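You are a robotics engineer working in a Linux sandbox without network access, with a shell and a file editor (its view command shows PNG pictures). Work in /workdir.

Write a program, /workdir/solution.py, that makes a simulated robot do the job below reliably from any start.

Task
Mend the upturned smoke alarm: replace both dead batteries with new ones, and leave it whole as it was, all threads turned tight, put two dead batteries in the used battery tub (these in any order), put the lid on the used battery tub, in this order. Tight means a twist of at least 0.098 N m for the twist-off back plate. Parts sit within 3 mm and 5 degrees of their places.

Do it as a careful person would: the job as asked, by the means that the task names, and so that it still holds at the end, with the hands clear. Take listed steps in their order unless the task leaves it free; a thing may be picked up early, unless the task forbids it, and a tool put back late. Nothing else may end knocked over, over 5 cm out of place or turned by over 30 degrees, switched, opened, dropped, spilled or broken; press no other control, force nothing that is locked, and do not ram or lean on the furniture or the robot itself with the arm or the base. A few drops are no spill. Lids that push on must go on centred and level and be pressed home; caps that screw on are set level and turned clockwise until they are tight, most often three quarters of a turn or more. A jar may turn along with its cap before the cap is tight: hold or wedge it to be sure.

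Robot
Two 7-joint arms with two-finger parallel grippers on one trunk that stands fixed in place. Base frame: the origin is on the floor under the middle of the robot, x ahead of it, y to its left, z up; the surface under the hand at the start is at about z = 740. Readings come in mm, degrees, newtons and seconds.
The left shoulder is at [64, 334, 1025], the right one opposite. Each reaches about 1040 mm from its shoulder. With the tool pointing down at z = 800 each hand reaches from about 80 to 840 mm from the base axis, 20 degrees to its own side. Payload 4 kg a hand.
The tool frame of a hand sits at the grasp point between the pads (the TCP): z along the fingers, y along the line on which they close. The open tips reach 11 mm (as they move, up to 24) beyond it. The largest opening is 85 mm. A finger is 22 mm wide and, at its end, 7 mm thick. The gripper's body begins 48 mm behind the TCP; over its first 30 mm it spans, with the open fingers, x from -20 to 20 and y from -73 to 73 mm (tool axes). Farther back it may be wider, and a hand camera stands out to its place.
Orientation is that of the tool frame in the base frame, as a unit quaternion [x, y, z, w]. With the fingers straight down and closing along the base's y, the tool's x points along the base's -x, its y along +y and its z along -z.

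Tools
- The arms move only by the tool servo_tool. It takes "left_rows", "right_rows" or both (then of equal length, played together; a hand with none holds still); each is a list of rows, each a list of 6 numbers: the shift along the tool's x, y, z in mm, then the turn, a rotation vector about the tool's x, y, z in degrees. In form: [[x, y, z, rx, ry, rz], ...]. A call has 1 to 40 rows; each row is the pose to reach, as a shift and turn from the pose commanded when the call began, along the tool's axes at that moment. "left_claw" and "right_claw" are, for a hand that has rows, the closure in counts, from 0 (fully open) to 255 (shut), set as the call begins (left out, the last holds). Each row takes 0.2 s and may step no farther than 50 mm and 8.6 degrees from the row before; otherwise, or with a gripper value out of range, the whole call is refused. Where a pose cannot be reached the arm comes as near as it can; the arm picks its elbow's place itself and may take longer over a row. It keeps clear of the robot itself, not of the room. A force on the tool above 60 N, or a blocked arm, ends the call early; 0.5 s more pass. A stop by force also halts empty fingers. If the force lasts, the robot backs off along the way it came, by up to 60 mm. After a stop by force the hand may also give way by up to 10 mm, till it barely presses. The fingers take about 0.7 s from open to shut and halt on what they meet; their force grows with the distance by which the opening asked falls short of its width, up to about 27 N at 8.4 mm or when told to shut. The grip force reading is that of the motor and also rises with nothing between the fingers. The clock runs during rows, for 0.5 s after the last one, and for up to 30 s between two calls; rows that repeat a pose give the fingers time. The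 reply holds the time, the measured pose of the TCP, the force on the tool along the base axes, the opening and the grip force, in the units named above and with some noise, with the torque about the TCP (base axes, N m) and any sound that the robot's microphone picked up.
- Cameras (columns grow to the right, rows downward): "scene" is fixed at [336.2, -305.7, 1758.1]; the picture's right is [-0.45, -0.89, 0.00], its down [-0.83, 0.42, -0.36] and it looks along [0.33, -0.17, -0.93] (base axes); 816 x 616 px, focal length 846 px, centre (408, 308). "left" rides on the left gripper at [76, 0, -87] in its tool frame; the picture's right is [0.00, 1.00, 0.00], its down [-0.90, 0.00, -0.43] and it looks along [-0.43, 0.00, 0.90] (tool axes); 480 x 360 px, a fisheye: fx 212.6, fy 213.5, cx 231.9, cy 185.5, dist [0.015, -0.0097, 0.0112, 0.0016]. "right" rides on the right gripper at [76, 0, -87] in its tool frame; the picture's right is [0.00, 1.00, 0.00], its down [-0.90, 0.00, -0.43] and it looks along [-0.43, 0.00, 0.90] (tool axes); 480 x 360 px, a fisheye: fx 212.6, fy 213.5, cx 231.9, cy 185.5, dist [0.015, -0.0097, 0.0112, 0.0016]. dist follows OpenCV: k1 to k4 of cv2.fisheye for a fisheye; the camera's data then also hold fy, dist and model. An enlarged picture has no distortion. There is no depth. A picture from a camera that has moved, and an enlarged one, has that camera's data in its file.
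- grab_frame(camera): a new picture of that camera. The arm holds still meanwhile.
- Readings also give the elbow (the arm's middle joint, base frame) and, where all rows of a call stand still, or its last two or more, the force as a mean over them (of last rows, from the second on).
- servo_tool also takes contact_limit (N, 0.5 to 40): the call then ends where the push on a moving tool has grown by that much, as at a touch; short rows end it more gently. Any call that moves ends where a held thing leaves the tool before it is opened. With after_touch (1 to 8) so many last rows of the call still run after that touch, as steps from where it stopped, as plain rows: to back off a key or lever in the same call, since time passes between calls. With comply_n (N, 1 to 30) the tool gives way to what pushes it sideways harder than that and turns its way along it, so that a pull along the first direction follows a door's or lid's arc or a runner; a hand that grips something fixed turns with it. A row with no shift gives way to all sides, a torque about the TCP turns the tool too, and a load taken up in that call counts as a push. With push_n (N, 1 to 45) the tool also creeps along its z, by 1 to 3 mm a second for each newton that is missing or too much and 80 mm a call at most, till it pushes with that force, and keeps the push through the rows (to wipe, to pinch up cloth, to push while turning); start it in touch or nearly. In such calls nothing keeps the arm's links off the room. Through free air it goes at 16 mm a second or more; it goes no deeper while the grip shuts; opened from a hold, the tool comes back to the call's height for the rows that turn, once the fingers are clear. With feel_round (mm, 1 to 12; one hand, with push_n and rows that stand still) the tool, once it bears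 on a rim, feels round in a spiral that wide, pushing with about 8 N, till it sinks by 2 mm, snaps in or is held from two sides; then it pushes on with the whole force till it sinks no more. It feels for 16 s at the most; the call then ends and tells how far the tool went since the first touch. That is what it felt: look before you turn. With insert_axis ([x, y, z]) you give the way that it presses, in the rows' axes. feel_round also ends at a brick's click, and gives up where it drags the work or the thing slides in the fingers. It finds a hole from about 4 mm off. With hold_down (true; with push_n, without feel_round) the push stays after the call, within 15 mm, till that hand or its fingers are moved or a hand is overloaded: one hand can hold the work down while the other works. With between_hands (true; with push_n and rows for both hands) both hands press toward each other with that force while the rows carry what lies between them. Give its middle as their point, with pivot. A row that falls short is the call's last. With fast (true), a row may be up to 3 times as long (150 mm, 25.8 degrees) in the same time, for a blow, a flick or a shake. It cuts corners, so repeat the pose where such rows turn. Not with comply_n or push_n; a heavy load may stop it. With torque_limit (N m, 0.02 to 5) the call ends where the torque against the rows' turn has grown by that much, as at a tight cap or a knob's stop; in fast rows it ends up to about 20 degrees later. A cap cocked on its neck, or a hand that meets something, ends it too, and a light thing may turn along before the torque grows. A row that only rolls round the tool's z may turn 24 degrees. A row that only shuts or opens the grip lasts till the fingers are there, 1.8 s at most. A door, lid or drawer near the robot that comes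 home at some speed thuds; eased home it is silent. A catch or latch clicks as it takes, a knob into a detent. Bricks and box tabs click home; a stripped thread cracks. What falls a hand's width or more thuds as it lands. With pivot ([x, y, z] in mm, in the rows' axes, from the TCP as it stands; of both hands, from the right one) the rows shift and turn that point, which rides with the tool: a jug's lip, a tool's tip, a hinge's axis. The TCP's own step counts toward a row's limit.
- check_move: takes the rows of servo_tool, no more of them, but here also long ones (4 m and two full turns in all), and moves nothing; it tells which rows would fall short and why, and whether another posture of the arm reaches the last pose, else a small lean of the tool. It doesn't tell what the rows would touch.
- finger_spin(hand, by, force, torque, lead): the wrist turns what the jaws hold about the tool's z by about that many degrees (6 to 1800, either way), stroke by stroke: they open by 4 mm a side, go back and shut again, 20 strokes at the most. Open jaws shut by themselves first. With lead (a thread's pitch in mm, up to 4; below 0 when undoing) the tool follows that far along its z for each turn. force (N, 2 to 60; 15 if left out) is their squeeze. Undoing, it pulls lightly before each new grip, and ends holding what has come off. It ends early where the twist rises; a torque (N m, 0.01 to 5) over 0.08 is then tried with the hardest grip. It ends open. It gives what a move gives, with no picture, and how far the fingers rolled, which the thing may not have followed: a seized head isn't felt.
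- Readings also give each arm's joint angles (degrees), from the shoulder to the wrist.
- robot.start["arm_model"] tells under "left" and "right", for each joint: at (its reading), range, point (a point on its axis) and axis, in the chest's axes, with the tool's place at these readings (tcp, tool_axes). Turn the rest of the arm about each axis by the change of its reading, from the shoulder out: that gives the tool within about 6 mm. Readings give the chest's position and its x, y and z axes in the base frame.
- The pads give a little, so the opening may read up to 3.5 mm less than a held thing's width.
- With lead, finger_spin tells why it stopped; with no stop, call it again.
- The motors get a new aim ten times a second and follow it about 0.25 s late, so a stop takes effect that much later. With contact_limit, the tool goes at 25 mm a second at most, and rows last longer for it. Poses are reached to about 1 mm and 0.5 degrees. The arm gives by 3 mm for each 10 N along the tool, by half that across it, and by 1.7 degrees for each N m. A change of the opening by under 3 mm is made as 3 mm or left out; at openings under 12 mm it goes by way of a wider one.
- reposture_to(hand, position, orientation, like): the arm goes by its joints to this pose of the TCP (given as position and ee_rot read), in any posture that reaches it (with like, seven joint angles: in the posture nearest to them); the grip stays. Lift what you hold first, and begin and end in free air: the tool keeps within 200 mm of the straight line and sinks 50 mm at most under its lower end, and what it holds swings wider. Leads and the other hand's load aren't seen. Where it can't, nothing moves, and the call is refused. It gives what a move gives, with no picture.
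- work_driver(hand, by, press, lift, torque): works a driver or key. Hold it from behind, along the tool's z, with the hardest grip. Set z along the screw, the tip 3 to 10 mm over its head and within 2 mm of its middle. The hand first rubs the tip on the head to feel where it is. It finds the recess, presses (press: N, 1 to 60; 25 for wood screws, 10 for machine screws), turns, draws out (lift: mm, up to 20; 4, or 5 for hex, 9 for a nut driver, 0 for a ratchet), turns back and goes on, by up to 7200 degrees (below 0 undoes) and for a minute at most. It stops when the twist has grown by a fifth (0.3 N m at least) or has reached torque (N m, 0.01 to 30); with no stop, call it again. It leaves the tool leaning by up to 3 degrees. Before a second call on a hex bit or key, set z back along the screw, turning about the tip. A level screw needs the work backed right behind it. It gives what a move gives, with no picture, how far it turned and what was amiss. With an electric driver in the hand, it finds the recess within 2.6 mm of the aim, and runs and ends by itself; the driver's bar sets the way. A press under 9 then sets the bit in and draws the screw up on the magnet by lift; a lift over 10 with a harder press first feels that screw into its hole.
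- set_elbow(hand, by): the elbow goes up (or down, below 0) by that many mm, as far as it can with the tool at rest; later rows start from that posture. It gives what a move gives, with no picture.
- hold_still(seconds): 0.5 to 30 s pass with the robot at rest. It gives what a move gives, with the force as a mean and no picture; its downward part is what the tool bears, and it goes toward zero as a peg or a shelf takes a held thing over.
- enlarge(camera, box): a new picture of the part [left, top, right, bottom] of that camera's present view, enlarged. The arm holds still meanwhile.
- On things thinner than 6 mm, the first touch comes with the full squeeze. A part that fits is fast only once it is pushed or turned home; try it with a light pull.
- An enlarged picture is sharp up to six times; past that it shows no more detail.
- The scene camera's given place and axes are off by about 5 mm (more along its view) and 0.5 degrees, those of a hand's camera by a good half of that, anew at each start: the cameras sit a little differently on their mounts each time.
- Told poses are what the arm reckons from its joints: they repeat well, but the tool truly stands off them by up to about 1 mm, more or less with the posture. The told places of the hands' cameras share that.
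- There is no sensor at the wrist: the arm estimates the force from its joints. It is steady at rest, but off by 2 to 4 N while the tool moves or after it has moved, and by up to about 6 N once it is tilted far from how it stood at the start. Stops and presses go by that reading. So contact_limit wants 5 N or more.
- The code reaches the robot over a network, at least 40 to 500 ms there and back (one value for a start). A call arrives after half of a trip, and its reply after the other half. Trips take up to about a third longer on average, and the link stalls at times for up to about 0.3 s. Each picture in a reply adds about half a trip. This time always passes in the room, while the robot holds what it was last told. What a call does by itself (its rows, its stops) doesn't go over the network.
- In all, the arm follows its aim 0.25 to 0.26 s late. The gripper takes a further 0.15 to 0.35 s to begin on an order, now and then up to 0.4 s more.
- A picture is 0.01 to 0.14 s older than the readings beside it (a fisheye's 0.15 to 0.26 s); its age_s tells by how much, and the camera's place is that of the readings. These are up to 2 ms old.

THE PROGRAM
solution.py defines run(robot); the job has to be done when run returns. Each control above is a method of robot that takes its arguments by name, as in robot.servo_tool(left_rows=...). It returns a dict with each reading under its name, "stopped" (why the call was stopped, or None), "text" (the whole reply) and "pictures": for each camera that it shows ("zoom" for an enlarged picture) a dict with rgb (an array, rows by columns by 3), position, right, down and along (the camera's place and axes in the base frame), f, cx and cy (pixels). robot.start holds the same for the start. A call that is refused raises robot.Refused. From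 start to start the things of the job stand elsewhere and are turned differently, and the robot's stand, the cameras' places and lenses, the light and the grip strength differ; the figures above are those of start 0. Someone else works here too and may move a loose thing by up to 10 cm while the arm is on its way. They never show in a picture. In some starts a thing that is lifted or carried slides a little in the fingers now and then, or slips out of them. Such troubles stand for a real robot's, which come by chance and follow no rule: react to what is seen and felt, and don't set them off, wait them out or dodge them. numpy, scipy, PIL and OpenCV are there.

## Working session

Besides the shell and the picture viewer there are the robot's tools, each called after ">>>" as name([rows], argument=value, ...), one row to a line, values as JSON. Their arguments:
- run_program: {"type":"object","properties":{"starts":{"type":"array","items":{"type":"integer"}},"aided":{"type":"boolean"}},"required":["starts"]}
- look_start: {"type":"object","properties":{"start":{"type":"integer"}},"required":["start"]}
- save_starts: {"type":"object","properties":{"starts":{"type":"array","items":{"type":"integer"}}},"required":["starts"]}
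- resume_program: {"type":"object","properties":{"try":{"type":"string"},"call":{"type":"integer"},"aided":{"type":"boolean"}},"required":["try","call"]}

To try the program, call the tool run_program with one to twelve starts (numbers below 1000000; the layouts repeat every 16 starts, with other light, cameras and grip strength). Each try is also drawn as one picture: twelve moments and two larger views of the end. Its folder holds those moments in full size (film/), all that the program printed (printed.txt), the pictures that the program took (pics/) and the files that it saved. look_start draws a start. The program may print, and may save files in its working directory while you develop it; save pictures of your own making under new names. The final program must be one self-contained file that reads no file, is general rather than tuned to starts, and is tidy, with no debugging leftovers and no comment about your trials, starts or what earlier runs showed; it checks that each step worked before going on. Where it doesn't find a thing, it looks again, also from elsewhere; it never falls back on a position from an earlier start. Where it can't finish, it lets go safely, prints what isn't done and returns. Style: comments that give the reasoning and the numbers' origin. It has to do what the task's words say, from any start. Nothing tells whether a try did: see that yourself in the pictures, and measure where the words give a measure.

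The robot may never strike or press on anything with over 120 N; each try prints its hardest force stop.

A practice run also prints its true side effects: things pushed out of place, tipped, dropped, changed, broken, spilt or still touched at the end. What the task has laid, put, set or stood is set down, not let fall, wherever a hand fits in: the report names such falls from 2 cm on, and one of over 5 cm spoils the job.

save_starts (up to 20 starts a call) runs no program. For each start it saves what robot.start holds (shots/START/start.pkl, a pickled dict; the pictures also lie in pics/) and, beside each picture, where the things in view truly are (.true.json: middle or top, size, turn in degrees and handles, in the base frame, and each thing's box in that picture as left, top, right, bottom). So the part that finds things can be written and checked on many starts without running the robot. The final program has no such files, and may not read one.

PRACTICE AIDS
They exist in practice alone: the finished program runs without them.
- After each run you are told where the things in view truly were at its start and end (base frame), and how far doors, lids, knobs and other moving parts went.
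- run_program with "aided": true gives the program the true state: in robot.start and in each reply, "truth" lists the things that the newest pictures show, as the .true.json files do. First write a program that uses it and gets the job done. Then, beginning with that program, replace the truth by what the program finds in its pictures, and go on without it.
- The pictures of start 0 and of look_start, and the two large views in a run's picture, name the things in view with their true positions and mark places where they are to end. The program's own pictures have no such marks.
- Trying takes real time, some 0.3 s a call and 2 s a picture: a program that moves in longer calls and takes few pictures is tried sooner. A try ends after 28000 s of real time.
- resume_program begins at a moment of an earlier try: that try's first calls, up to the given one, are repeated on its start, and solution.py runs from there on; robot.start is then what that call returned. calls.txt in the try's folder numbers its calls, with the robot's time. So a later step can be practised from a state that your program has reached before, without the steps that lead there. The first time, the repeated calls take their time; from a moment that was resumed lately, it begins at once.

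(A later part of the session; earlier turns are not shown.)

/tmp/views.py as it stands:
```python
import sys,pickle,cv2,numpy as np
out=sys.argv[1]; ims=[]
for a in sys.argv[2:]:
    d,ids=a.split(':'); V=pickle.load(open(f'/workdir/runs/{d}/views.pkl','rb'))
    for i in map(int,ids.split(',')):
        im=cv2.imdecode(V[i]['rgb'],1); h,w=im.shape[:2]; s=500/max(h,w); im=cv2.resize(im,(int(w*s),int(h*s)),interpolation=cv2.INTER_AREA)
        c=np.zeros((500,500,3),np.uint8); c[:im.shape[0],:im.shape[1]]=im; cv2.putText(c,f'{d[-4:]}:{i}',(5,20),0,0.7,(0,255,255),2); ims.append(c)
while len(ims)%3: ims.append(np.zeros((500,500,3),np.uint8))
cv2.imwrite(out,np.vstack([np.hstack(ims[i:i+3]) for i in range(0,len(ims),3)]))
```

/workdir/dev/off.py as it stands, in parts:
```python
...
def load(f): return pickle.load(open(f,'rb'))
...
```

>>> run_program(starts=[162,163,164,165,166,167,168,169], aided=true)

```text
start 162: the program ran to its end; ended at 378 s after 232 calls; force stops 0; side effects: sv alarm was pushed out of place; picture: runs/050_start162/film.png
truly, at the start (base frame, mm): fresh battery middle [640.0, -591.0, 751.0], turned -106.0 degrees; fresh battery middle [686.0, -605.0, 751.0], turned 74.0 degrees; twist-off back plate middle [750.0, -470.0, 795.0], turned -90.0 degrees; dead battery middle [764.0, -471.0, 783.0], turned -90.0 degrees; used battery tub top [622.0, -467.0, 744.0], turned 0.0 degrees; used battery tub middle [622.0, -467.0, 758.0], turned 0.0 degrees; white terminal plug middle [646.0, -39.0, 756.0], turned -90.0 degrees; blue terminal plug middle [646.0, 13.0, 756.0], turned -90.0 degrees; orange terminal plug middle [646.0, -91.0, 756.0], turned -90.0 degrees; yellow terminal plug middle [646.0, -143.0,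 756.0], turned -90.0 degrees; grey relay middle [704.0, -39.0, 758.0], turned -90.0 degrees; grey relay middle [704.0, 13.0, 758.0], turned -90.0 degrees; red fuse carrier middle [704.0, -91.0, 756.0], turned -90.0 degrees
truly, at the end (base frame, mm): fresh battery middle [640.0, -591.0, 751.0], turned -106.0 degrees; fresh battery middle [686.0, -605.0, 751.0], turned 74.0 degrees; twist-off back plate middle [474.0, -493.0, 789.0], turned -7.0 degrees; dead battery middle [469.0, -511.0, 786.0], turned -12.0 degrees; dead battery middle [468.0, -485.0, 774.0], turned -12.0 degrees; used battery tub top [622.0, -467.0, 744.0], turned 0.0 degrees; used battery tub middle [622.0, -467.0, 758.0], turned 0.0 degrees; upturned smoke alarm middle [462.0, -502.0, 771.0], turned -12.0 degrees; small clear tray middle [663.0, -598.0, 746.0], turned -106.0 degrees; blue terminal plug middle [646.0, 13.0, 756.0], turned -90.0 degrees; white terminal plug middle [646.0, -39.0, 756.0], turned -90.0 degrees; orange terminal plug middle [646.0, -91.0, 756.0], turned -90.0 degrees; grey relay middle [704.0, 13.0, 758.0], turned -90.0 degrees
While trying to take the back plate off: it slipped out of the fingers
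While trying to take the back plate off: the right hand doesn't get to [ 679. -349.  787.]
While trying to take the back plate off: stopped in row 13 (right hand): the arm was blocked (upper arm on something outside); the commanded pose is now the measured one
While trying to take the back plate off: stopped in row 13 (right hand): the arm was blocked (upper arm on something outside); the commanded pose is now the measured one
While trying to take the back plate off: stopped in row 13 (right hand): the arm was blocked (upper arm on something outside); the commanded pose is now the measured one
While trying to take the back plate off: stopped in row 13 (right hand): the arm was blocked (upper arm on something outside); the commanded pose is now the measured one
While trying to take the back plate off: stopped in row 13 (right hand): the arm was blocked (upper arm on something outside); the commanded pose is now the measured one
While trying to take the back plate off: stopped in row 13 (right hand): the arm was blocked (upper arm on something outside); the commanded pose is now the measured one
While trying to take the back plate off: stopped in row 13 (right hand): the arm was blocked (upper arm on something outside); the commanded pose is now the measured one
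While trying to let go: stopped in row 13 (right hand): the arm was blocked (upper arm on something outside); the commanded pose is now the measured one
While trying to draw back: stopped in row 4 (right hand): the arm was blocked (upper arm on something outside); the commanded pose is now the measured one
Not done: take the back plate off; put the first dead battery in the tub; put the second dead battery in the tub; fit the first new battery; fit the second new battery; put the back plate on and twist it tight; put the lid on the tub

start 163: the program ran to its end; ended at 420 s after 257 calls; force stops 0; side effects: sv alarm was pushed out of place; picture: runs/050_start163/film.png
truly, at the start (base frame, mm): fresh battery middle [628.0, -616.0, 751.0], turned -76.0 degrees; fresh battery middle [674.0, -604.0, 751.0], turned 104.0 degrees; twist-off back plate middle [650.0, -420.0, 795.0], turned -90.0 degrees; dead battery middle [664.0, -421.0, 783.0], turned -90.0 degrees; used battery tub top [517.0, -431.0, 744.0], turned -148.0 degrees; used battery tub middle [517.0, -431.0, 758.0], turned -148.0 degrees; upturned smoke alarm middle [650.0, -420.0, 771.0], turned -90.0 degrees; white terminal plug middle [546.0, 11.0, 756.0], turned -90.0 degrees; orange terminal plug middle [546.0, -41.0, 756.0], turned -90.0 degrees; blue terminal plug middle [546.0, 63.0, 756.0], turned -90.0 degrees; yellow terminal plug middle [546.0, -93.0, 756.0], turned -90.0 degrees; small clear tray middle [651.0, -610.0, 746.0], turned -76.0 degrees; grey relay middle [604.0, 11.0, 758.0], turned -90.0 degrees; red fuse carrier middle [604.0, -41.0, 756.0], turned -90.0 degrees; grey relay middle [604.0, 63.0, 758.0], turned -90.0 degrees; red fuse carrier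 middle [604.0, -93.0, 756.0], turned -90.0 degrees
truly, at the end (base frame, mm): fresh battery middle [628.0, -616.0, 751.0], turned -76.0 degrees; fresh battery middle [674.0, -604.0, 751.0], turned 104.0 degrees; twist-off back plate middle [534.0, -535.0, 744.0], turned 45.0 degrees; dead battery middle [565.0, -356.0, 778.0], turned -70.0 degrees; dead battery middle [592.0, -346.0, 781.0], turned -70.0 degrees; used battery tub top [515.0, -433.0, 744.0], turned -147.0 degrees; used battery tub middle [515.0, -433.0, 758.0], turned -147.0 degrees; upturned smoke alarm middle [581.0, -353.0, 768.0], turned -70.0 degrees; small clear tray middle [651.0, -610.0, 746.0], turned -76.0 degrees; blue terminal plug middle [546.0, 63.0, 756.0], turned -90.0 degrees; white terminal plug middle [546.0, 11.0, 756.0], turned -90.0 degrees; orange terminal plug middle [546.0, -41.0, 756.0], turned -90.0 degrees; grey relay middle [604.0, 63.0, 758.0], turned -90.0 degrees; green tub lid middle [657.0, -249.0, 745.0], turned -66.0 degrees; grey relay middle [604.0, 11.0, 758.0], turned -90.0 degrees; yellow terminal plug middle [546.0, -93.0, 756.0], turned -90.0 degrees
While trying to take the back plate off: it slipped out of the fingers
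While trying to take the back plate off: the right hand doesn't get to [ 533. -304.  787.]
While trying to take the back plate off: the right hand doesn't get to [ 533. -537.  787.]
While trying to put the first dead battery in the tub: the left fingers don't meet the alarm's rim
While trying to put the first dead battery in the tub: the left fingers don't meet the alarm's rim
While trying to put the first dead battery in the tub: the left fingers don't meet the alarm's rim
While trying to put the first dead battery in the tub: the left fingers don't meet the alarm's rim
While trying to put the first dead battery in the tub: the left fingers don't meet the alarm's rim
While trying to put the first dead battery in the tub: the left fingers don't meet the alarm's rim
While trying to put the first dead battery in the tub: the left fingers don't meet the alarm's rim
Not done: put the first dead battery in the tub; put the second dead battery in the tub; fit the first new battery; fit the second new battery; put the back plate on and twist it tight; put the lid on the tub

start 164: the program ran to its end; ended at 405 s after 248 calls; force stops 0; side effects: sv alarm was pushed out of place; picture: runs/050_start164/film.png
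truly, at the start (base frame, mm): fresh battery middle [674.0, -583.0, 751.0], turned -88.0 degrees; fresh battery middle [722.0, -582.0, 751.0], turned 92.0 degrees; twist-off back plate middle [650.0, -420.0, 795.0], turned -90.0 degrees; dead battery middle [635.0, -421.0, 783.0], turned -90.0 degrees; dead battery middle [664.0, -421.0, 783.0], turned -90.0 degrees; used battery tub top [554.0, -219.0, 744.0], turned 0.0 degrees; used battery tub middle [554.0, -219.0, 758.0], turned 0.0 degrees; orange terminal plug middle [546.0, -41.0, 756.0], turned -90.0 degrees; white terminal plug middle [546.0, 11.0, 756.0], turned -90.0 degrees; yellow terminal plug middle [546.0, -93.0, 756.0], turned -90.0 degrees; blue terminal plug middle [546.0, 63.0, 756.0], turned -90.0 degrees; upturned smoke alarm middle [650.0, -420.0, 771.0], turned -90.0 degrees; grey relay middle [604.0, 11.0, 758.0], turned -90.0 degrees; red fuse carrier middle [604.0, -41.0, 756.0], turned -90.0 degrees; grey relay middle [604.0, 63.0, 758.0], turned -90.0 degrees; red fuse carrier middle [604.0, -93.0, 756.0], turned -90.0 degrees
truly, at the end (base frame, mm): fresh battery middle [674.0, -583.0, 751.0], turned -88.0 degrees; fresh battery middle [722.0, -582.0, 751.0], turned 92.0 degrees; twist-off back plate middle [597.0, -516.0, 787.0], turned 60.0 degrees; dead battery middle [608.0, -525.0, 775.0], turned 48.0 degrees; used battery tub top [554.0, -219.0, 744.0], turned 0.0 degrees; used battery tub middle [554.0, -219.0, 758.0], turned 0.0 degrees; upturned smoke alarm middle [597.0, -516.0, 763.0], turned 48.0 degrees; small clear tray middle [698.0, -582.0, 746.0], turned -88.0 degrees; blue terminal plug middle [546.0, 63.0, 756.0], turned -90.0 degrees; white terminal plug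 middle [546.0, 11.0, 756.0], turned -90.0 degrees; orange terminal plug middle [546.0, -41.0, 756.0], turned -90.0 degrees; green tub lid middle [726.0, -290.0, 745.0], turned -99.0 degrees; grey relay middle [604.0, 63.0, 758.0], turned -90.0 degrees; grey relay middle [604.0, 11.0, 758.0], turned -90.0 degrees; yellow terminal plug middle [546.0, -93.0, 756.0], turned -90.0 degrees; red fuse carrier middle [604.0, -41.0, 756.0], turned -90.0 degrees
While trying to take the back plate off: it slipped out of the fingers
While trying to take the back plate off: the right hand doesn't get to [ 511. -421.  788.]
While trying to take the back plate off: there is no bare place on the table
While trying to take the back plate off: the right hand doesn't get to [ 499. -573.  788.]
While trying to take the back plate off: there is no bare place on the table
While trying to take the back plate off: there is no bare place on the table
While trying to take the back plate off: the right hand doesn't get to [ 568. -564.  788.]
While trying to take the back plate off: the right hand doesn't get to [ 499. -573.  788.]
While trying to take the back plate off: the right hand doesn't get to [ 568. -564.  788.]
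While trying to let go: the right hand doesn't get to [ 568. -564.  788.]
Not done: take the back plate off; put the first dead battery in the tub; put the second dead battery in the tub; fit the first new battery; fit the second new battery; put the back plate on and twist it tight; put the lid on the tub

start 165: the program ran to its end; ended at 403 s after 227 calls; force stops 0; side effects: none; picture: runs/050_start165/film.png
truly, at the start (base frame, mm): fresh battery middle [633.0, -647.0, 751.0], turned -52.0 degrees; fresh battery middle [671.0, -618.0, 751.0], turned 128.0 degrees; twist-off back plate middle [650.0, -420.0, 795.0], turned -90.0 degrees; dead battery middle [635.0, -421.0, 783.0], turned -90.0 degrees; dead battery middle [664.0, -421.0, 783.0], turned -90.0 degrees; used battery tub top [408.0, -268.0, 744.0], turned -151.0 degrees; used battery tub middle [408.0, -268.0, 758.0], turned -151.0 degrees; orange terminal plug middle [546.0, -41.0, 756.0], turned -90.0 degrees; white terminal plug middle [546.0, 11.0, 756.0], turned -90.0 degrees; yellow terminal plug middle [546.0, -93.0, 756.0], turned -90.0 degrees; small clear tray middle [652.0, -632.0, 746.0], turned -52.0 degrees; blue terminal plug middle [546.0, 63.0, 756.0], turned -90.0 degrees; upturned smoke alarm middle [650.0, -420.0, 771.0], turned -90.0 degrees; red fuse carrier middle [604.0, -41.0, 756.0], turned -90.0 degrees; grey relay middle [604.0, 11.0, 758.0], turned -90.0 degrees; red fuse carrier middle [604.0, -93.0, 756.0], turned -90.0 degrees
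truly, at the end (base frame, mm): fresh battery middle [636.0, -421.0, 783.0], turned -89.0 degrees; fresh battery middle [665.0, -421.0, 783.0], turned -90.0 degrees; twist-off back plate middle [651.0, -420.0, 795.0], turned -59.0 degrees; dead battery middle [410.0, -268.0, 751.0], turned 28.0 degrees; dead battery middle [402.0, -253.0, 751.0], turned 32.0 degrees; used battery tub top [407.0, -266.0, 744.0], turned -152.0 degrees; used battery tub middle [407.0, -266.0, 758.0], turned -152.0 degrees; upturned smoke alarm middle [651.0, -420.0, 771.0], turned -90.0 degrees; green tub lid middle [601.0, -221.0, 745.0], turned -61.0 degrees; small clear tray middle [652.0, -632.0, 746.0], turned -52.0 degrees; battery leaflet middle [904.0, -417.0, 873.0], turned -94.0 degrees; blue terminal plug middle [546.0, 63.0, 756.0], turned -90.0 degrees; wing nut middle [662.0, -93.0, 755.0], turned -90.0 degrees; red fuse carrier middle [604.0, -93.0, 756.0], turned -90.0 degrees; white terminal plug middle [546.0, 11.0, 756.0], turned -90.0 degrees; yellow terminal plug middle [546.0, -93.0, 756.0], turned -90.0 degrees
While trying to take the back plate off: it slipped out of the fingers
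n insist
    if not self.goes_well(name, attempt):
           ~~~~~~~~~~~~~~^^^^^^^^^^^^^^^
  File "solution.py", line 864, in goes_well
    result = action()
  File "solution.py", line 1413, in f
    try: r = g(self, *a, **k)
             ~^^^^^^^^^^^^^^^
  File "solution.py", line 1317, in close_alarm
    self.lock_plate(plate)
    ~~~~~~~~~~~~~~~^^^^^^^
  File "solution.py", line 1479, in f
    _F['new'] = key == 'new'; _F['n' + key] = n(self, *a); return g(self, *a)
                                              ~^^^^^^^^^^
TypeError: <lambda>() takes 1 positional argument but 2 were given

start 166: the program ran to its end; ended at 395 s after 239 calls; force stops 0; side effects: none; picture: runs/050_start166/film.png
truly, at the start (base frame, mm): fresh battery middle [736.0, -563.0, 751.0], turned -85.0 degrees; fresh battery middle [784.0, -559.0, 751.0], turned 95.0 degrees; twist-off back plate middle [700.0, -420.0, 795.0], turned -90.0 degrees; dead battery middle [714.0, -421.0, 783.0], turned -90.0 degrees; used battery tub top [618.0, -231.0, 744.0], turned 24.0 degrees; used battery tub middle [618.0, -231.0, 758.0], turned 24.0 degrees; orange terminal plug middle [596.0, -41.0, 756.0], turned -90.0 degrees; white terminal plug middle [596.0, 11.0, 756.0], turned -90.0 degrees; yellow terminal plug middle [596.0, -93.0, 756.0], turned -90.0 degrees; blue terminal plug middle [596.0, 63.0, 756.0], turned -90.0 degrees; red fuse carrier middle [654.0, -41.0, 756.0], turned -90.0 degrees; grey relay middle [654.0, 11.0, 758.0], turned -90.0 degrees; red fuse carrier middle [654.0, -93.0, 756.0], turned -90.0 degrees; grey relay middle [654.0, 63.0, 758.0], turned -90.0 degrees; brass thumb nut middle [712.0, -41.0, 753.0], turned -90.0 degrees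; dark parts holder middle [695.0, -15.0, 748.0], turned -90.0 degrees
truly, at the end (base frame, mm): fresh battery middle [715.0, -421.0, 783.0], turned -91.0 degrees; fresh battery middle [686.0, -421.0, 783.0], turned -90.0 degrees; twist-off back plate middle [701.0, -420.0, 795.0], turned -60.0 degrees; dead battery middle [616.0, -224.0, 751.0], turned 24.0 degrees; dead battery middle [626.0, -245.0, 751.0], turned 25.0 degrees; used battery tub top [619.0, -231.0, 744.0], turned 24.0 degrees; used battery tub middle [619.0, -231.0, 758.0], turned 24.0 degrees; upturned smoke alarm middle [701.0, -420.0, 771.0], turned -90.0 degrees; green tub lid middle [759.0, -300.0, 745.0], turned -109.0 degrees; small clear tray middle [760.0, -561.0, 746.0], turned -85.0 degrees; battery leaflet middle [952.0, -385.0, 873.0], turned -83.0 degrees; wing nut middle [712.0, -93.0, 755.0], turned -90.0 degrees; red fuse carrier middle [654.0, -93.0, 756.0], turned -90.0 degrees; yellow terminal plug middle [596.0, -93.0, 756.0], turned -90.0 degrees; blue terminal plug middle [596.0, 63.0, 756.0], turned -90.0 degrees; white terminal plug middle [596.0, 11.0, 756.0], turned -90.0 degrees
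While trying to take the back plate off: it slipped out of the fingers
While trying to put the back plate on and twist it tight: it slipped out of the fingers
n insist
    if not self.goes_well(name, attempt):
           ~~~~~~~~~~~~~~^^^^^^^^^^^^^^^
  File "solution.py", line 864, in goes_well
    result = action()
  File "solution.py", line 1413, in f
    try: r = g(self, *a, **k)
             ~^^^^^^^^^^^^^^^
  File "solution.py", line 1317, in close_alarm
    self.lock_plate(plate)
    ~~~~~~~~~~~~~~~^^^^^^^
  File "solution.py", line 1479, in f
    _F['new'] = key == 'new'; _F['n' + key] = n(self, *a); return g(self, *a)
                                              ~^^^^^^^^^^
TypeError: <lambda>() takes 1 positional argument but 2 were given

start 167: the program ran to its end; ended at 579 s after 373 calls; force stops 0; side effects: sv alarm was pushed out of place; picture: runs/050_start167/film.png
truly, at the start (base frame, mm): fresh battery middle [659.0, -625.0, 751.0], turned -92.0 degrees; fresh battery middle [707.0, -626.0, 751.0], turned 88.0 degrees; twist-off back plate middle [650.0, -420.0, 795.0], turned -90.0 degrees; dead battery middle [636.0, -421.0, 783.0], turned -90.0 degrees; dead battery middle [665.0, -421.0, 783.0], turned -90.0 degrees; used battery tub top [548.0, -574.0, 744.0], turned 89.0 degrees; used battery tub middle [548.0, -574.0, 758.0], turned 89.0 degrees; white terminal plug middle [546.0, 11.0, 756.0], turned -90.0 degrees; orange terminal plug middle [546.0, -41.0, 756.0], turned -90.0 degrees; grey relay middle [604.0, 11.0, 758.0], turned -90.0 degrees; blue terminal plug middle [546.0, 63.0, 756.0], turned -90.0 degrees; red fuse carrier middle [604.0, -41.0, 756.0], turned -90.0 degrees; grey relay middle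 [604.0, 63.0, 758.0], turned -90.0 degrees; yellow terminal plug middle [546.0, -93.0, 756.0], turned -90.0 degrees; red fuse carrier middle [604.0, -93.0, 756.0], turned -90.0 degrees; brass thumb nut middle [662.0, 11.0, 753.0], turned -90.0 degrees
truly, at the end (base frame, mm): fresh battery middle [659.0, -625.0, 751.0], turned -92.0 degrees; fresh battery middle [707.0, -626.0, 751.0], turned 88.0 degrees; twist-off back plate middle [467.0, -594.0, 787.0], turned 50.0 degrees; dead battery middle [475.0, -606.0, 775.0], turned 34.0 degrees; used battery tub top [565.0, -573.0, 744.0], turned 98.0 degrees; used battery tub middle [565.0, -573.0, 758.0], turned 98.0 degrees; upturned smoke alarm middle [467.0, -594.0, 763.0], turned 34.0 degrees; small clear tray middle [683.0, -626.0, 746.0], turned -92.0 degrees; blue terminal plug middle [546.0, 63.0, 756.0], turned -90.0 degrees; white terminal plug middle [546.0, 11.0, 756.0], turned -90.0 degrees; orange terminal plug middle [546.0, -41.0, 756.0], turned -90.0 degrees; grey relay middle [604.0, 63.0, 758.0], turned -90.0 degrees; grey relay middle [604.0, 11.0, 758.0], turned -90.0 degrees; yellow terminal plug middle [546.0, -93.0, 756.0], turned -90.0 degrees; red fuse carrier middle [604.0, -41.0, 756.0], turned -90.0 degrees; round buzzer middle [662.0, 63.0, 754.0], turned -90.0 degrees
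While trying to take the back plate off: it slipped out of the fingers
While trying to take the back plate off: the right hand doesn't get to [ 510. -421.  788.]
While trying to take the back plate off: the right hand doesn't get to [ 428. -644.  788.]
While trying to take the back plate off: the right hand doesn't get to [ 428. -644.  788.]
While trying to take the back plate off: the right hand doesn't get to [ 428. -644.  788.]
While trying to take the back plate off: the right hand doesn't get to [ 428. -644.  788.]
While trying to take the back plate off: the right hand doesn't get to [ 428. -644.  788.]
While trying to take the back plate off: the right hand doesn't get to [ 428. -644.  788.]
While trying to take the back plate off: the right hand doesn't get to [ 428. -644.  788.]
While trying to let go: the right hand doesn't get to [ 428. -644.  788.]
Not done: take the back plate off; put the first dead battery in the tub; put the second dead battery in the tub; fit the first new battery; fit the second new battery; put the back plate on and twist it tight; put the lid on the tub

start 168: the program ran to its end; ended at 342 s after 179 calls; force stops 0; side effects: sv alarm was pushed out of place; picture: runs/050_start168/film.png
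truly, at the start (base frame, mm): fresh battery middle [527.0, -602.0, 751.0], turned -100.0 degrees; fresh battery middle [575.0, -610.0, 751.0], turned 80.0 degrees; twist-off back plate middle [650.0, -420.0, 795.0], turned -90.0 degrees; used battery tub top [538.0, -235.0, 744.0], turned 165.0 degrees; used battery tub middle [538.0, -235.0, 758.0], turned 165.0 degrees; orange terminal plug middle [546.0, -41.0, 756.0], turned -90.0 degrees; white terminal plug middle [546.0, 11.0, 756.0], turned -90.0 degrees; small clear tray middle [551.0, -606.0, 746.0], turned -100.0 degrees; grey relay middle [604.0, 11.0, 758.0], turned -90.0 degrees; red fuse carrier middle [604.0, -41.0, 756.0], turned -90.0 degrees; yellow terminal plug middle [546.0, -93.0, 756.0], turned -90.0 degrees; blue terminal plug middle [546.0, 63.0, 756.0], turned -90.0 degrees; red fuse carrier middle [604.0, -93.0, 756.0], turned -90.0 degrees; grey relay middle [604.0, 63.0, 758.0], turned -90.0 degrees; brass thumb nut middle [662.0, -41.0, 753.0], turned -90.0 degrees; brass thumb nut middle [662.0, 11.0, 753.0], turned -90.0 degrees
truly, at the end (base frame, mm): fresh battery middle [527.0, -602.0, 751.0], turned -100.0 degrees; fresh battery middle [575.0, -610.0, 751.0], turned 80.0 degrees; twist-off back plate middle [399.0, -486.0, 744.0], turned 15.0 degrees; dead battery middle [565.0, -489.0, 776.0], turned -23.0 degrees; dead battery middle [574.0, -463.0, 783.0], turned -23.0 degrees; used battery tub top [538.0, -235.0, 744.0], turned 165.0 degrees; used battery tub middle [538.0, -235.0, 758.0], turned 165.0 degrees; upturned smoke alarm middle [572.0, -474.0, 768.0], turned -22.0 degrees; small clear tray middle [551.0, -606.0, 746.0], turned -100.0 degrees; blue terminal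 plug middle [546.0, 63.0, 756.0], turned -90.0 degrees; white terminal plug middle [546.0, 11.0, 756.0], turned -90.0 degrees; orange terminal plug middle [546.0, -41.0, 756.0], turned -90.0 degrees; grey relay middle [604.0, 63.0, 758.0], turned -90.0 degrees; grey relay middle [604.0, 11.0, 758.0], turned -90.0 degrees; yellow terminal plug middle [546.0, -93.0, 756.0], turned -90.0 degrees; red fuse carrier middle [604.0, -41.0, 756.0], turned -90.0 degrees
While trying to take the back plate off: it slipped out of the fingers
While trying to take the back plate off: the right hand doesn't get to [ 510. -420.  787.]
While trying to take the back plate off: the right hand doesn't get to [ 528. -350.  787.]
While trying to take the back plate off: the right hand doesn't get to [ 528. -350.  787.]
While trying to take the back plate off: something lies at the place chosen
While trying to take the back plate off: something lies at the place chosen
While trying to take the back plate off: something lies at the place chosen
While trying to take the back plate off: something lies at the place chosen
While trying to take the back plate off: something lies at the place chosen
While trying to let go: something lies at the place chosen
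Not done: take the back plate off; put the first dead battery in the tub; put the second dead battery in the tub; fit the first new battery; fit the second new battery; put the back plate on and twist it tight; put the lid on the tub

start 169: the program ran to its end; ended at 420 s after 295 calls; force stops 0; side effects: sv alarm was pushed out of place; picture: runs/050_start169/film.png
truly, at the start (base frame, mm): fresh battery middle [601.0, -552.0, 751.0], turned -121.0 degrees; fresh battery middle [642.0, -576.0, 751.0], turned 59.0 degrees; twist-off back plate middle [650.0, -420.0, 795.0], turned -90.0 degrees; dead battery middle [664.0, -421.0, 783.0], turned -90.0 degrees; used battery tub top [587.0, -230.0, 744.0], turned -168.0 degrees; used battery tub middle [587.0, -230.0, 758.0], turned -168.0 degrees; yellow terminal plug middle [546.0, -93.0, 756.0], turned -90.0 degrees; orange terminal plug middle [546.0, -41.0, 756.0], turned -90.0 degrees; white terminal plug middle [546.0, 11.0, 756.0], turned -90.0 degrees; red fuse carrier middle [604.0, -93.0, 756.0], turned -90.0 degrees; red fuse carrier middle [604.0, -41.0, 756.0], turned -90.0 degrees; blue terminal plug middle [546.0, 63.0, 756.0], turned -90.0 degrees; grey relay middle [604.0, 11.0, 758.0], turned -90.0 degrees; grey relay middle [604.0, 63.0, 758.0], turned -90.0 degrees; wing nut middle [662.0, -93.0, 755.0], turned -90.0 degrees; brass thumb nut middle [662.0, -41.0, 753.0], turned -90.0 degrees
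truly, at the end (base frame, mm): fresh battery middle [601.0, -552.0, 751.0], turned -121.0 degrees; fresh battery middle [642.0, -576.0, 751.0], turned 59.0 degrees; twist-off back plate middle [415.0, -655.0, 787.0], turned 45.0 degrees; dead battery middle [421.0, -669.0, 775.0], turned 18.0 degrees; dead battery middle [412.0, -641.0, 775.0], turned 18.0 degrees; used battery tub top [587.0, -230.0, 744.0], turned -168.0 degrees; used battery tub middle [587.0, -230.0, 758.0], turned -168.0 degrees; upturned smoke alarm middle [415.0, -655.0, 763.0], turned 18.0 degrees; blue terminal plug middle [546.0, 63.0, 756.0], turned -90.0 degrees; white terminal plug middle [546.0, 11.0, 756.0], turned -90.0 degrees; small clear tray middle [621.0, -564.0, 746.0], turned -121.0 degrees; orange terminal plug middle [546.0, -41.0, 756.0], turned -90.0 degrees; grey relay middle [604.0, 63.0, 758.0], turned -90.0 degrees; grey relay middle [604.0, 11.0, 758.0], turned -90.0 degrees; yellow terminal plug middle [546.0, -93.0, 756.0], turned -90.0 degrees; red fuse carrier middle [604.0, -41.0, 756.0], turned -90.0 degrees
While trying to take the back plate off: it slipped out of the fingers
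While trying to take the back plate off: the right hand doesn't get to [ 511. -420.  788.]
While trying to take the back plate off: there is no bare place on the table
While trying to take the back plate off: there is no bare place on the table
While trying to take the back plate off: there is no bare place on the table
While trying to take the back plate off: there is no bare place on the table
While trying to take the back plate off: there is no bare place on the table
While trying to take the back plate off: there is no bare place on the table
While trying to take the back plate off: there is no bare place on the table
While trying to let go: there is no bare place on the table
Not done: take the back plate off; put the first dead battery in the tub; put the second dead battery in the tub; fit the first new battery; fit the second new battery; put the back plate on and twist it tight; put the lid on the tub
```

```bash
cd /workdir; grep -n "FAULTS" runs/050_start16*/log.txt | cut -c1-150; n=$(grep -n "^DROP" runs/050_start164/log.txt | head -1 | cut -d: -f1); sed -n "$((n-28)),$((n+62))p" runs/050_start164/log.txt | cut -c1-190
```

```text
runs/050_start162/log.txt:1:FAULTS {'plate1': (3, 0.7903542959735596), 'lid1': (2, 0.7633901373869874)} /workdir/runs/050_start162
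runs/050_start163/log.txt:1:FAULTS {'plate1': (3, 0.7060231069450509), 'lid1': (3, 0.7342062980468729)} /workdir/runs/050_start163
runs/050_start164/log.txt:1:FAULTS {'plate1': (3, 0.34516615157631414), 'lid1': (1, 0.6959207267959255)} /workdir/runs/050_start164
runs/050_start165/log.txt:1:FAULTS {'plate1': (4, 0.37474568212458803), 'lid1': (2, 0.9278431284320028)} /workdir/runs/050_start165
runs/050_start166/log.txt:1:FAULTS {'plate1': (4, 0.2507849489085454), 'lid1': (2, 0.9784817383677942)} /workdir/runs/050_start166
runs/050_start167/log.txt:1:FAULTS {'plate1': (3, 0.7416122351470528), 'lid1': (2, 0.47464840216721105)} /workdir/runs/050_start167
runs/050_start168/log.txt:1:FAULTS {'plate1': (3, 0.9599282199528514), 'lid1': (1, 0.48612888601615034)} /workdir/runs/050_start168
runs/050_start169/log.txt:1:FAULTS {'plate1': (3, 0.400587071599101), 'lid1': (2, 0.47720403468838435)} /workdir/runs/050_start169
    pick back plate score 0.87
<  inspect ( [ 650.8 -421.3  796. ] y90.6 l[0. 0.])
    fit back plate 1 [ 650.7 -421.3  796. ] y89.7 l[0. 0.] q0.70  TRUE d=[ 0.7 -1.3  1. ] dy=179.7 tilt 0
      #33 t70 r [ 650.9 -422.1  850.1] y89.7 F [ 0.4  0.9 -0.4] Tz -0.14 op 63.4 elb 1291 {'right_claw': 66}  
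      #34 view 15
    fit back plate 2 [ 650.9 -421.2  796. ] y-90.4 l[-0.  -0.2] q0.81  TRUE d=[ 0.9 -1.2  1. ] dy=-0.4 tilt 0
    fit back plate 1 [ 650.7 -421.2  796. ] y-90.4 l[-0.  -0.2] q0.67  TRUE d=[ 0.7 -1.2  1. ] dy=-0.4 tilt 0
    fit back plate 1 [ 650.9 -421.2  796. ] y-90.4 l[-0.  -0.2] q0.99  TRUE d=[ 0.9 -1.2  1. ] dy=-0.4 tilt 0
    agree back plate 0.83
<  locate [ 650.9 -421.2  796. ] y-90.4 l[-0.  -0.2]
      #35 view 16
> grip back plate [ 650.9 -421.2  796. ] y-90.4 l[-0.  -0.2] [ 650.8 -421.3  796. ] y-90.2 l[0. 0.]
      #36 t75 r [ 651.4 -421.1  849.9] y89.7 F [0.  0.6 0.8] Tz -0.04 op 63.4 elb 1292 {'right_claw': 66}  
      #37 t77 r [ 650.7 -421.2  830.6] y89.7 F [ 0.2 -0.8  1.1] Tz 0.06 op 63.4 elb 1285 {'contact_limit': 10}  
> feel [ 650.9 -421.2  813.2] y89.6 l[0. 0.] 2.00
      #38 t79 r [ 650.8 -421.   813.3] y89.6 F [ 0.1 -0.1  1.5] Tz 0.0 op 63.4 elb 1277 {'contact_limit': 6}  
<  feel 0.12
      #39 t81 r [ 650.9 -421.   813.6] y89.6 F [-0.1  0.2  4.2] Tz 0.01 op 54.1 elb 1277 {'right_claw': 255}  
   held [ -0.2   0.  -17.6] y180.0 l[ 0.  -0.1]  TRUE d=[ 0.9 -1.2  1. ] dy=-0.4 tilt 0
> undo_plate
      #40 t83 r [ 650.6 -420.8  813.8] y124.7 F [0.5 0.1 3.7] Tz 0.01 op 54.1 elb 1283   
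      #41 t85 r [ 650.8 -420.9  820.4] y124.7 F [ 0.3 -0.6  1. ] Tz -0.13 op 54.1 elb 1286   
      #42 view 17
    rimscore 0.36
    rimscore 0.25
> lay_aside
> carry [ 510.8 -421.3  770. ] y-0.0 l[0. 0.]
      #43 t87 r [ 650.3 -420.6  830.3] y124.7 F [ 0.7 -0.5 -0.9] Tz 0.01 op 54.1 elb 1290   
DROP plate1 [650.3, -420.6, 830.3]
      #44 t89 r [ 650.5 -420.8  830.2] y124.7 F [ 0.8 -0.6 -0.7] Tz 0.0 op 59.2 elb 1290 {'right_claw': 78}  
      #45 t90 r [ 650.5 -420.8  830.2] y124.7 F [ 0.8 -0.4 -1.1] Tz 0.02 op 59.2 elb 1290   
      #46 t92 r [ 650.5 -420.8  830.2] y124.7 F [ 0.7 -0.6 -0.9] Tz 0.02 op 0.0 elb 1290 {'right_claw': 255}  
<  carry TROUBLE it slipped out of the fingers
<  lay_aside TROUBLE it slipped out of the fingers
<  take_plate_off TROUBLE it slipped out of the fingers
> withdraw
      #47 t93 r [ 650.6 -421.   849.9] y124.7 F [ 0.2 -0.3  0.6] Tz 0.13 op 0.0 elb 1298   
> plate_is_off
> inspect back plate [ 650.6 -421.1  760. ] y-55.3 l[0. 0.] 
      #48 t95 r [ 599.5 -347.1  850.6] y124.8 F [ 0.7 -1.5 -0.1] Tz 0.14 op 45.4 elb 1335 {'right_claw': 120}  
      #49 view 18
    pick back plate score 0.90
<  inspect ( [ 650.6 -422.4  796. ] y125.5 l[0. 0.])
    fit back plate 1 [ 650.6 -421.9  796. ] y124.6 l[0. 0.] q0.73  TRUE d=[ 0.6 -1.9  1. ] dy=179.6 tilt 0
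<  plate_is_off False
> take_plate_off
> free_spot [ 650.8 -421.3  796. ] y-90.2 l[0. 0.] []
      #50 t99 r [ 420.6 -421.   849.7] y180.0 F [ 0.4 -0.5  1.4] Tz -0.04 op 45.4 elb 1406 {'right_claw': 120}  
      #51 view 19
<  free_spot [ 510.8 -421.3  740. ] y180.0 l[0. 0.]
> fetch back plate [ 650.8 -421.3  796. ] y-90.2 l[0. 0.]
> locate back plate 63.00
> inspect back plate [ 650.6 -421.9  796. ] y-55.4 l[0. 0.] 
      #52 t102 r [ 600.3 -348.1  850.1] y124.7 F [-0.9  0.   1. ] Tz -0.01 op 45.4 elb 1334 {'right_claw': 120}  
      #53 view 20
    pick back plate score 0.93
<  inspect ( [ 650.6 -421.9  796. ] y125.5 l[0. 0.])
    fit back plate 1 [ 650.7 -421.9  796. ] y124.7 l[0. 0.] q0.57  TRUE d=[ 0.7 -1.9  1. ] dy=179.7 tilt 0
      #54 t104 r [ 649.9 -422.5  849.7] y124.8 F [-0.6 -0.5  0.6] Tz 0.13 op 63.7 elb 1298 {'right_claw': 66}  
      #55 view 21
    fit back plate 2 [ 650.5 -421.7  796.5] y-55.4 l[ 0.  -0.1] q0.79  TRUE d=[ 0.5 -1.7  1.5] dy=-0.4 tilt 0
    fit back plate 1 [ 650.5 -421.7  796.5] y-55.4 l[ 0.  -0.1] q0.59  TRUE d=[ 0.5 -1.7  1.5] dy=-0.4 tilt 0
    fit back plate 1 [ 650.5 -421.6  796.5] y-55.4 l[ 0.  -0.1] q1.00  TRUE d=[ 0.5 -1.6  1.5] dy=-0.4 tilt 0
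    agree back plate 0.80
<  locate [ 650.5 -421.7  796.5] y-55.4 l[ 0.  -0.1]
      #56 view 22
> grip back plate [ 650.5 -421.7  796.5] y-55.4 l[ 0.  -0.1] [ 650.8 -421.3  796. ] y-90.2 l[0. 0.]
      #57 t109 r [ 650.9 -421.6  849.9] y124.8 F [-0.4 -0.5  0.6] Tz 0.08 op 63.7 elb 1298 {'right_claw': 66}  
      #58 t111 r [ 650.3 -420.9  832.2] y124.8 F [ 0.3 -0.2  2.1] Tz 0.16 op 63.7 elb 1291 {'contact_limit': 10}  
> feel [ 650.5 -421.7  813.6] y124.6 l[0. 0.] 2.00
      #59 t114 r [ 650.6 -421.9  813.7] y124.5 F [ 0.1 -0.2  1.9] Tz 0.12 op 63.7 elb 1283 {'contact_limit': 6}  
<  feel 0.08
      #60 t116 r [ 650.7 -421.9  814.1] y124.5 F [ 0.3 -0.2  1.9] Tz 0.11 op 54.1 elb 1283 {'right_claw': 255}  
   held [  0.3   0.  -17.6] y180.0 l[0.  0.1]  TRUE d=[ 0.5 -1.7  1.5] dy=-0.5 tilt 0
> undo_plate
      #61 t117 r [ 650.7 -421.8  814.2] y127.1 F [-0.4  1.1  1.7] Tz -0.2 op 54.1 elb 1283   
      #62 t119 r [ 650.9 -421.9  820.1] y127.5 F [ 0.3  0.4 -0.9] Tz -0.01 op 54.1 elb 1286   
      #63 view 23
    rimscore 0.34
    rimscore 0.26
> lay_aside
> carry [ 510.8 -421.3  770. ] y-0.0 l[0. 0.]
      #64 t121 r [ 650.8 -422.   829.8] y127.5 F [ 0.2 -0.3 -0.7] Tz -0.06 op 54.1 elb 1290   
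      #65 t124 r [ 650.5 -421.6  829.9] y179.7 F [-0.1  0.5 -0.3] Tz -0.06 op 54.1 elb 1293   
      #66 t126 r [ 511.  -421.2  830.1] y179.7 F [ 0.8 -0.6 -0.1] Tz 0.06 op 54.1 elb 1367   
      #67 t127 r [ 511.1 -421.2  829.7] y-179.8 F [ 0.7 -0.2 -0.3] Tz 0.12 op 54.1 elb 1367   
      #68 t129 r [ 511.6 -421.4  813.9] y-179.8 F [ 0.2 -0.5  3.2] Tz 0.11 op 54.1 elb 1360 {'contact_limit': 10} (right hand): the force on the tool changed by as muc 
      #69 t131 r [ 511.3 -421.8  813.9] y-179.8 F [-0.5  0.1  1.5] Tz -0.03 op 54.1 elb 1360 {'contact_limit': 10} (right hand): the force on the tool changed by as muc 
      #70 t132 r [ 511.4 -421.3  813.8] y-179.8 F [0.  0.5 1.3] Tz 0.06 op 54.1 elb 1360 {'contact_limit': 10} (right hand): the force on the tool changed by as muc 
<  carry TROUBLE the right hand doesn't get to [ 511. -421.  788.]
<  lay_aside TROUBLE the right hand doesn't get to [ 511. -421.  788.]
```

```bash
cd /workdir; cat > /tmp/tr.py <<'E'
import sys,pickle
V=pickle.load(open(f'/workdir/runs/{sys.argv[1]}/views.pkl','rb'))
for i in map(int,sys.argv[2].split(',')):
    print(i, V[i]['tcp'].round(1), [(t['name'][:9],t['centre'],t['yaw'],t['tilt']) for t in V[i]['truth'] if 'twist' in t['name'] or 'upturned' in t['name']])
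E
python3 /tmp/tr.py 050_start164 16,17,18,22,23,24; for s in 162 163 167 168 169 165 166; do echo == $s; grep -A5 "> undo_plate" runs/050_start$s/log.txt | grep -v view | cut -c1-120 | head -14; done; python3 /tmp/views.py m0.png 050_start164:17,21,23
```

```text
16 [ 650.9 -422.1  850.1] [('twist-off', [650.0, -420.0, 795.0], -90.0, 0), ('upturned ', [650.0, -420.0, 771.0], -90.0, 0)]
17 [ 650.8 -420.9  820.4] [('twist-off', [650.0, -420.0, 801.0], -55.0, 0), ('upturned ', [650.0, -420.0, 771.0], -89.0, 0)]
18 [ 599.5 -347.1  850.6] [('twist-off', [650.0, -420.0, 795.0], -55.0, 0), ('upturned ', [650.0, -420.0, 771.0], -89.0, 0)]
22 [ 649.9 -422.5  849.7] [('twist-off', [650.0, -420.0, 795.0], -55.0, 0), ('upturned ', [650.0, -420.0, 771.0], -89.0, 0)]
23 [ 650.9 -421.9  820.1] [('twist-off', [650.0, -420.0, 801.0], -52.0, 0), ('upturned ', [650.0, -420.0, 777.0], -88.0, 0)]
24 [ 420.8 -421.1  849.5] [('twist-off', [425.0, -420.0, 830.0], 0.0, 70), ('upturned ', [448.0, -421.0, 821.0], -30.0, 70)]
== 162
> undo_plate
      #40 t74 r [ 749.6 -470.1  812.8] y124.6 F [ 1.  -1.4  4.3] Tz -0.07 op 54.0 elb 1135   
      #41 t76 r [ 749.3 -470.3  819.5] y124.6 F [ 1.4 -0.3 -0.7] Tz 0.0 op 54.0 elb 1137   
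    rimscore 0.39
    rimscore 0.20
--
> undo_plate
      #61 t103 r [ 749.3 -469.9  813.1] y127.7 F [ 0.9 -0.3  0.2] Tz -0.09 op 54.0 elb 1135   
      #62 t105 r [ 749.4 -470.2  820.2] y127.7 F [ 1.3 -0.3 -2.1] Tz -0.07 op 54.0 elb 1138   
    rimscore 0.31
    rimscore 0.21
== 163
> undo_plate
      #40 t76 r [ 649.1 -420.2  812.9] y124.8 F [ 0.7 -0.5 -1. ] Tz 0.02 op 53.9 elb 1289   
      #41 t78 r [ 649.2 -420.3  819.8] y124.7 F [-0.6  0.4 -1.7] Tz 0.0 op 53.9 elb 1292   
    rimscore 0.39
    rimscore 0.31
--
> undo_plate
      #61 t106 r [ 649.  -420.2  812.6] y126.6 F [ 0.2 -0.6  0.4] Tz -0.28 op 53.9 elb 1288   
      #62 t108 r [ 649.1 -420.2  819.3] y127.0 F [ 0.5  0.3 -1.8] Tz -0.09 op 53.9 elb 1291   
    rimscore 0.33
    rimscore 0.30
== 167
> undo_plate
      #40 t78 r [ 650.4 -421.2  812.7] y125.0 F [ 1.4 -0.4 -1.1] Tz -0.01 op 53.9 elb 1284   
      #41 t79 r [ 650.1 -420.8  819.4] y125.0 F [ 1.  -0.9 -0.7] Tz -0.17 op 53.9 elb 1287   
    rimscore 0.40
    rimscore 0.30
--
> undo_plate
      #61 t108 r [ 650.1 -420.8  813.8] y127.5 F [ 0.9 -0.1 -0.8] Tz -0.19 op 53.9 elb 1284   
      #62 t110 r [ 650.2 -420.7  819.7] y127.8 F [ 0.7 -0.7 -3.2] Tz -0.2 op 53.9 elb 1286   
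    rimscore 0.35
    rimscore 0.32
== 168
> undo_plate
      #40 t93 r [ 649.6 -420.   813.2] y124.7 F [-1.5  0.6  0.5] Tz 0.13 op 54.0 elb 1286   
      #41 t95 r [ 649.5 -419.8  819.8] y124.7 F [-1.4  0.3 -1.8] Tz -0.04 op 54.0 elb 1289   
    rimscore 0.42
    rimscore 0.22
--
> undo_plate
      #61 t131 r [ 649.5 -420.1  813.1] y126.8 F [-0.9  1.4 -0.3] Tz -0.07 op 54.0 elb 1285   
      #62 t133 r [ 649.3 -420.1  820.1] y127.1 F [-0.2 -0.6 -4.3] Tz -0.05 op 54.0 elb 1288   
    rimscore 0.32
    rimscore 0.26
== 169
> undo_plate
      #40 t75 r [ 651.1 -419.5  815.3] y124.5 F [0.4 1.8 0.7] Tz 0.04 op 54.0 elb 1288   
      #41 t77 r [ 650.5 -419.6  820.9] y124.5 F [ 0.4  0.9 -1.8] Tz -0.15 op 54.0 elb 1291   
    rimscore 0.39
    rimscore 0.26
--
> undo_plate
      #61 t105 r [ 650.7 -419.3  814.5] y126.8 F [-0.3  1.1 -1.1] Tz 0.08 op 54.0 elb 1287   
      #62 t107 r [ 651.4 -419.7  821. ] y126.9 F [-0.8  1.6 -3.7] Tz -0.11 op 54.0 elb 1290   
    rimscore 0.33
    rimscore 0.19
== 165
> undo_plate
      #40 t81 r [ 649.8 -419.2  814. ] y124.8 F [0.1 0.8 1.9] Tz -0.02 op 54.0 elb 1287   
      #41 t83 r [ 649.8 -418.9  820.2] y124.6 F [ 0.2  0.1 -1.8] Tz -0.08 op 54.0 elb 1290   
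    rimscore 0.38
    rimscore 0.27
== 166
> undo_plate
      #40 t74 r [ 701.  -419.9  814.7] y124.7 F [-0.5  0.5  4.1] Tz 0.02 op 54.0 elb 1246   
      #41 t76 r [ 701.1 -420.3  820.9] y124.6 F [-1.   0.2 -0.8] Tz -0.24 op 54.0 elb 1250   
    rimscore 0.44
    rimscore 0.25
```

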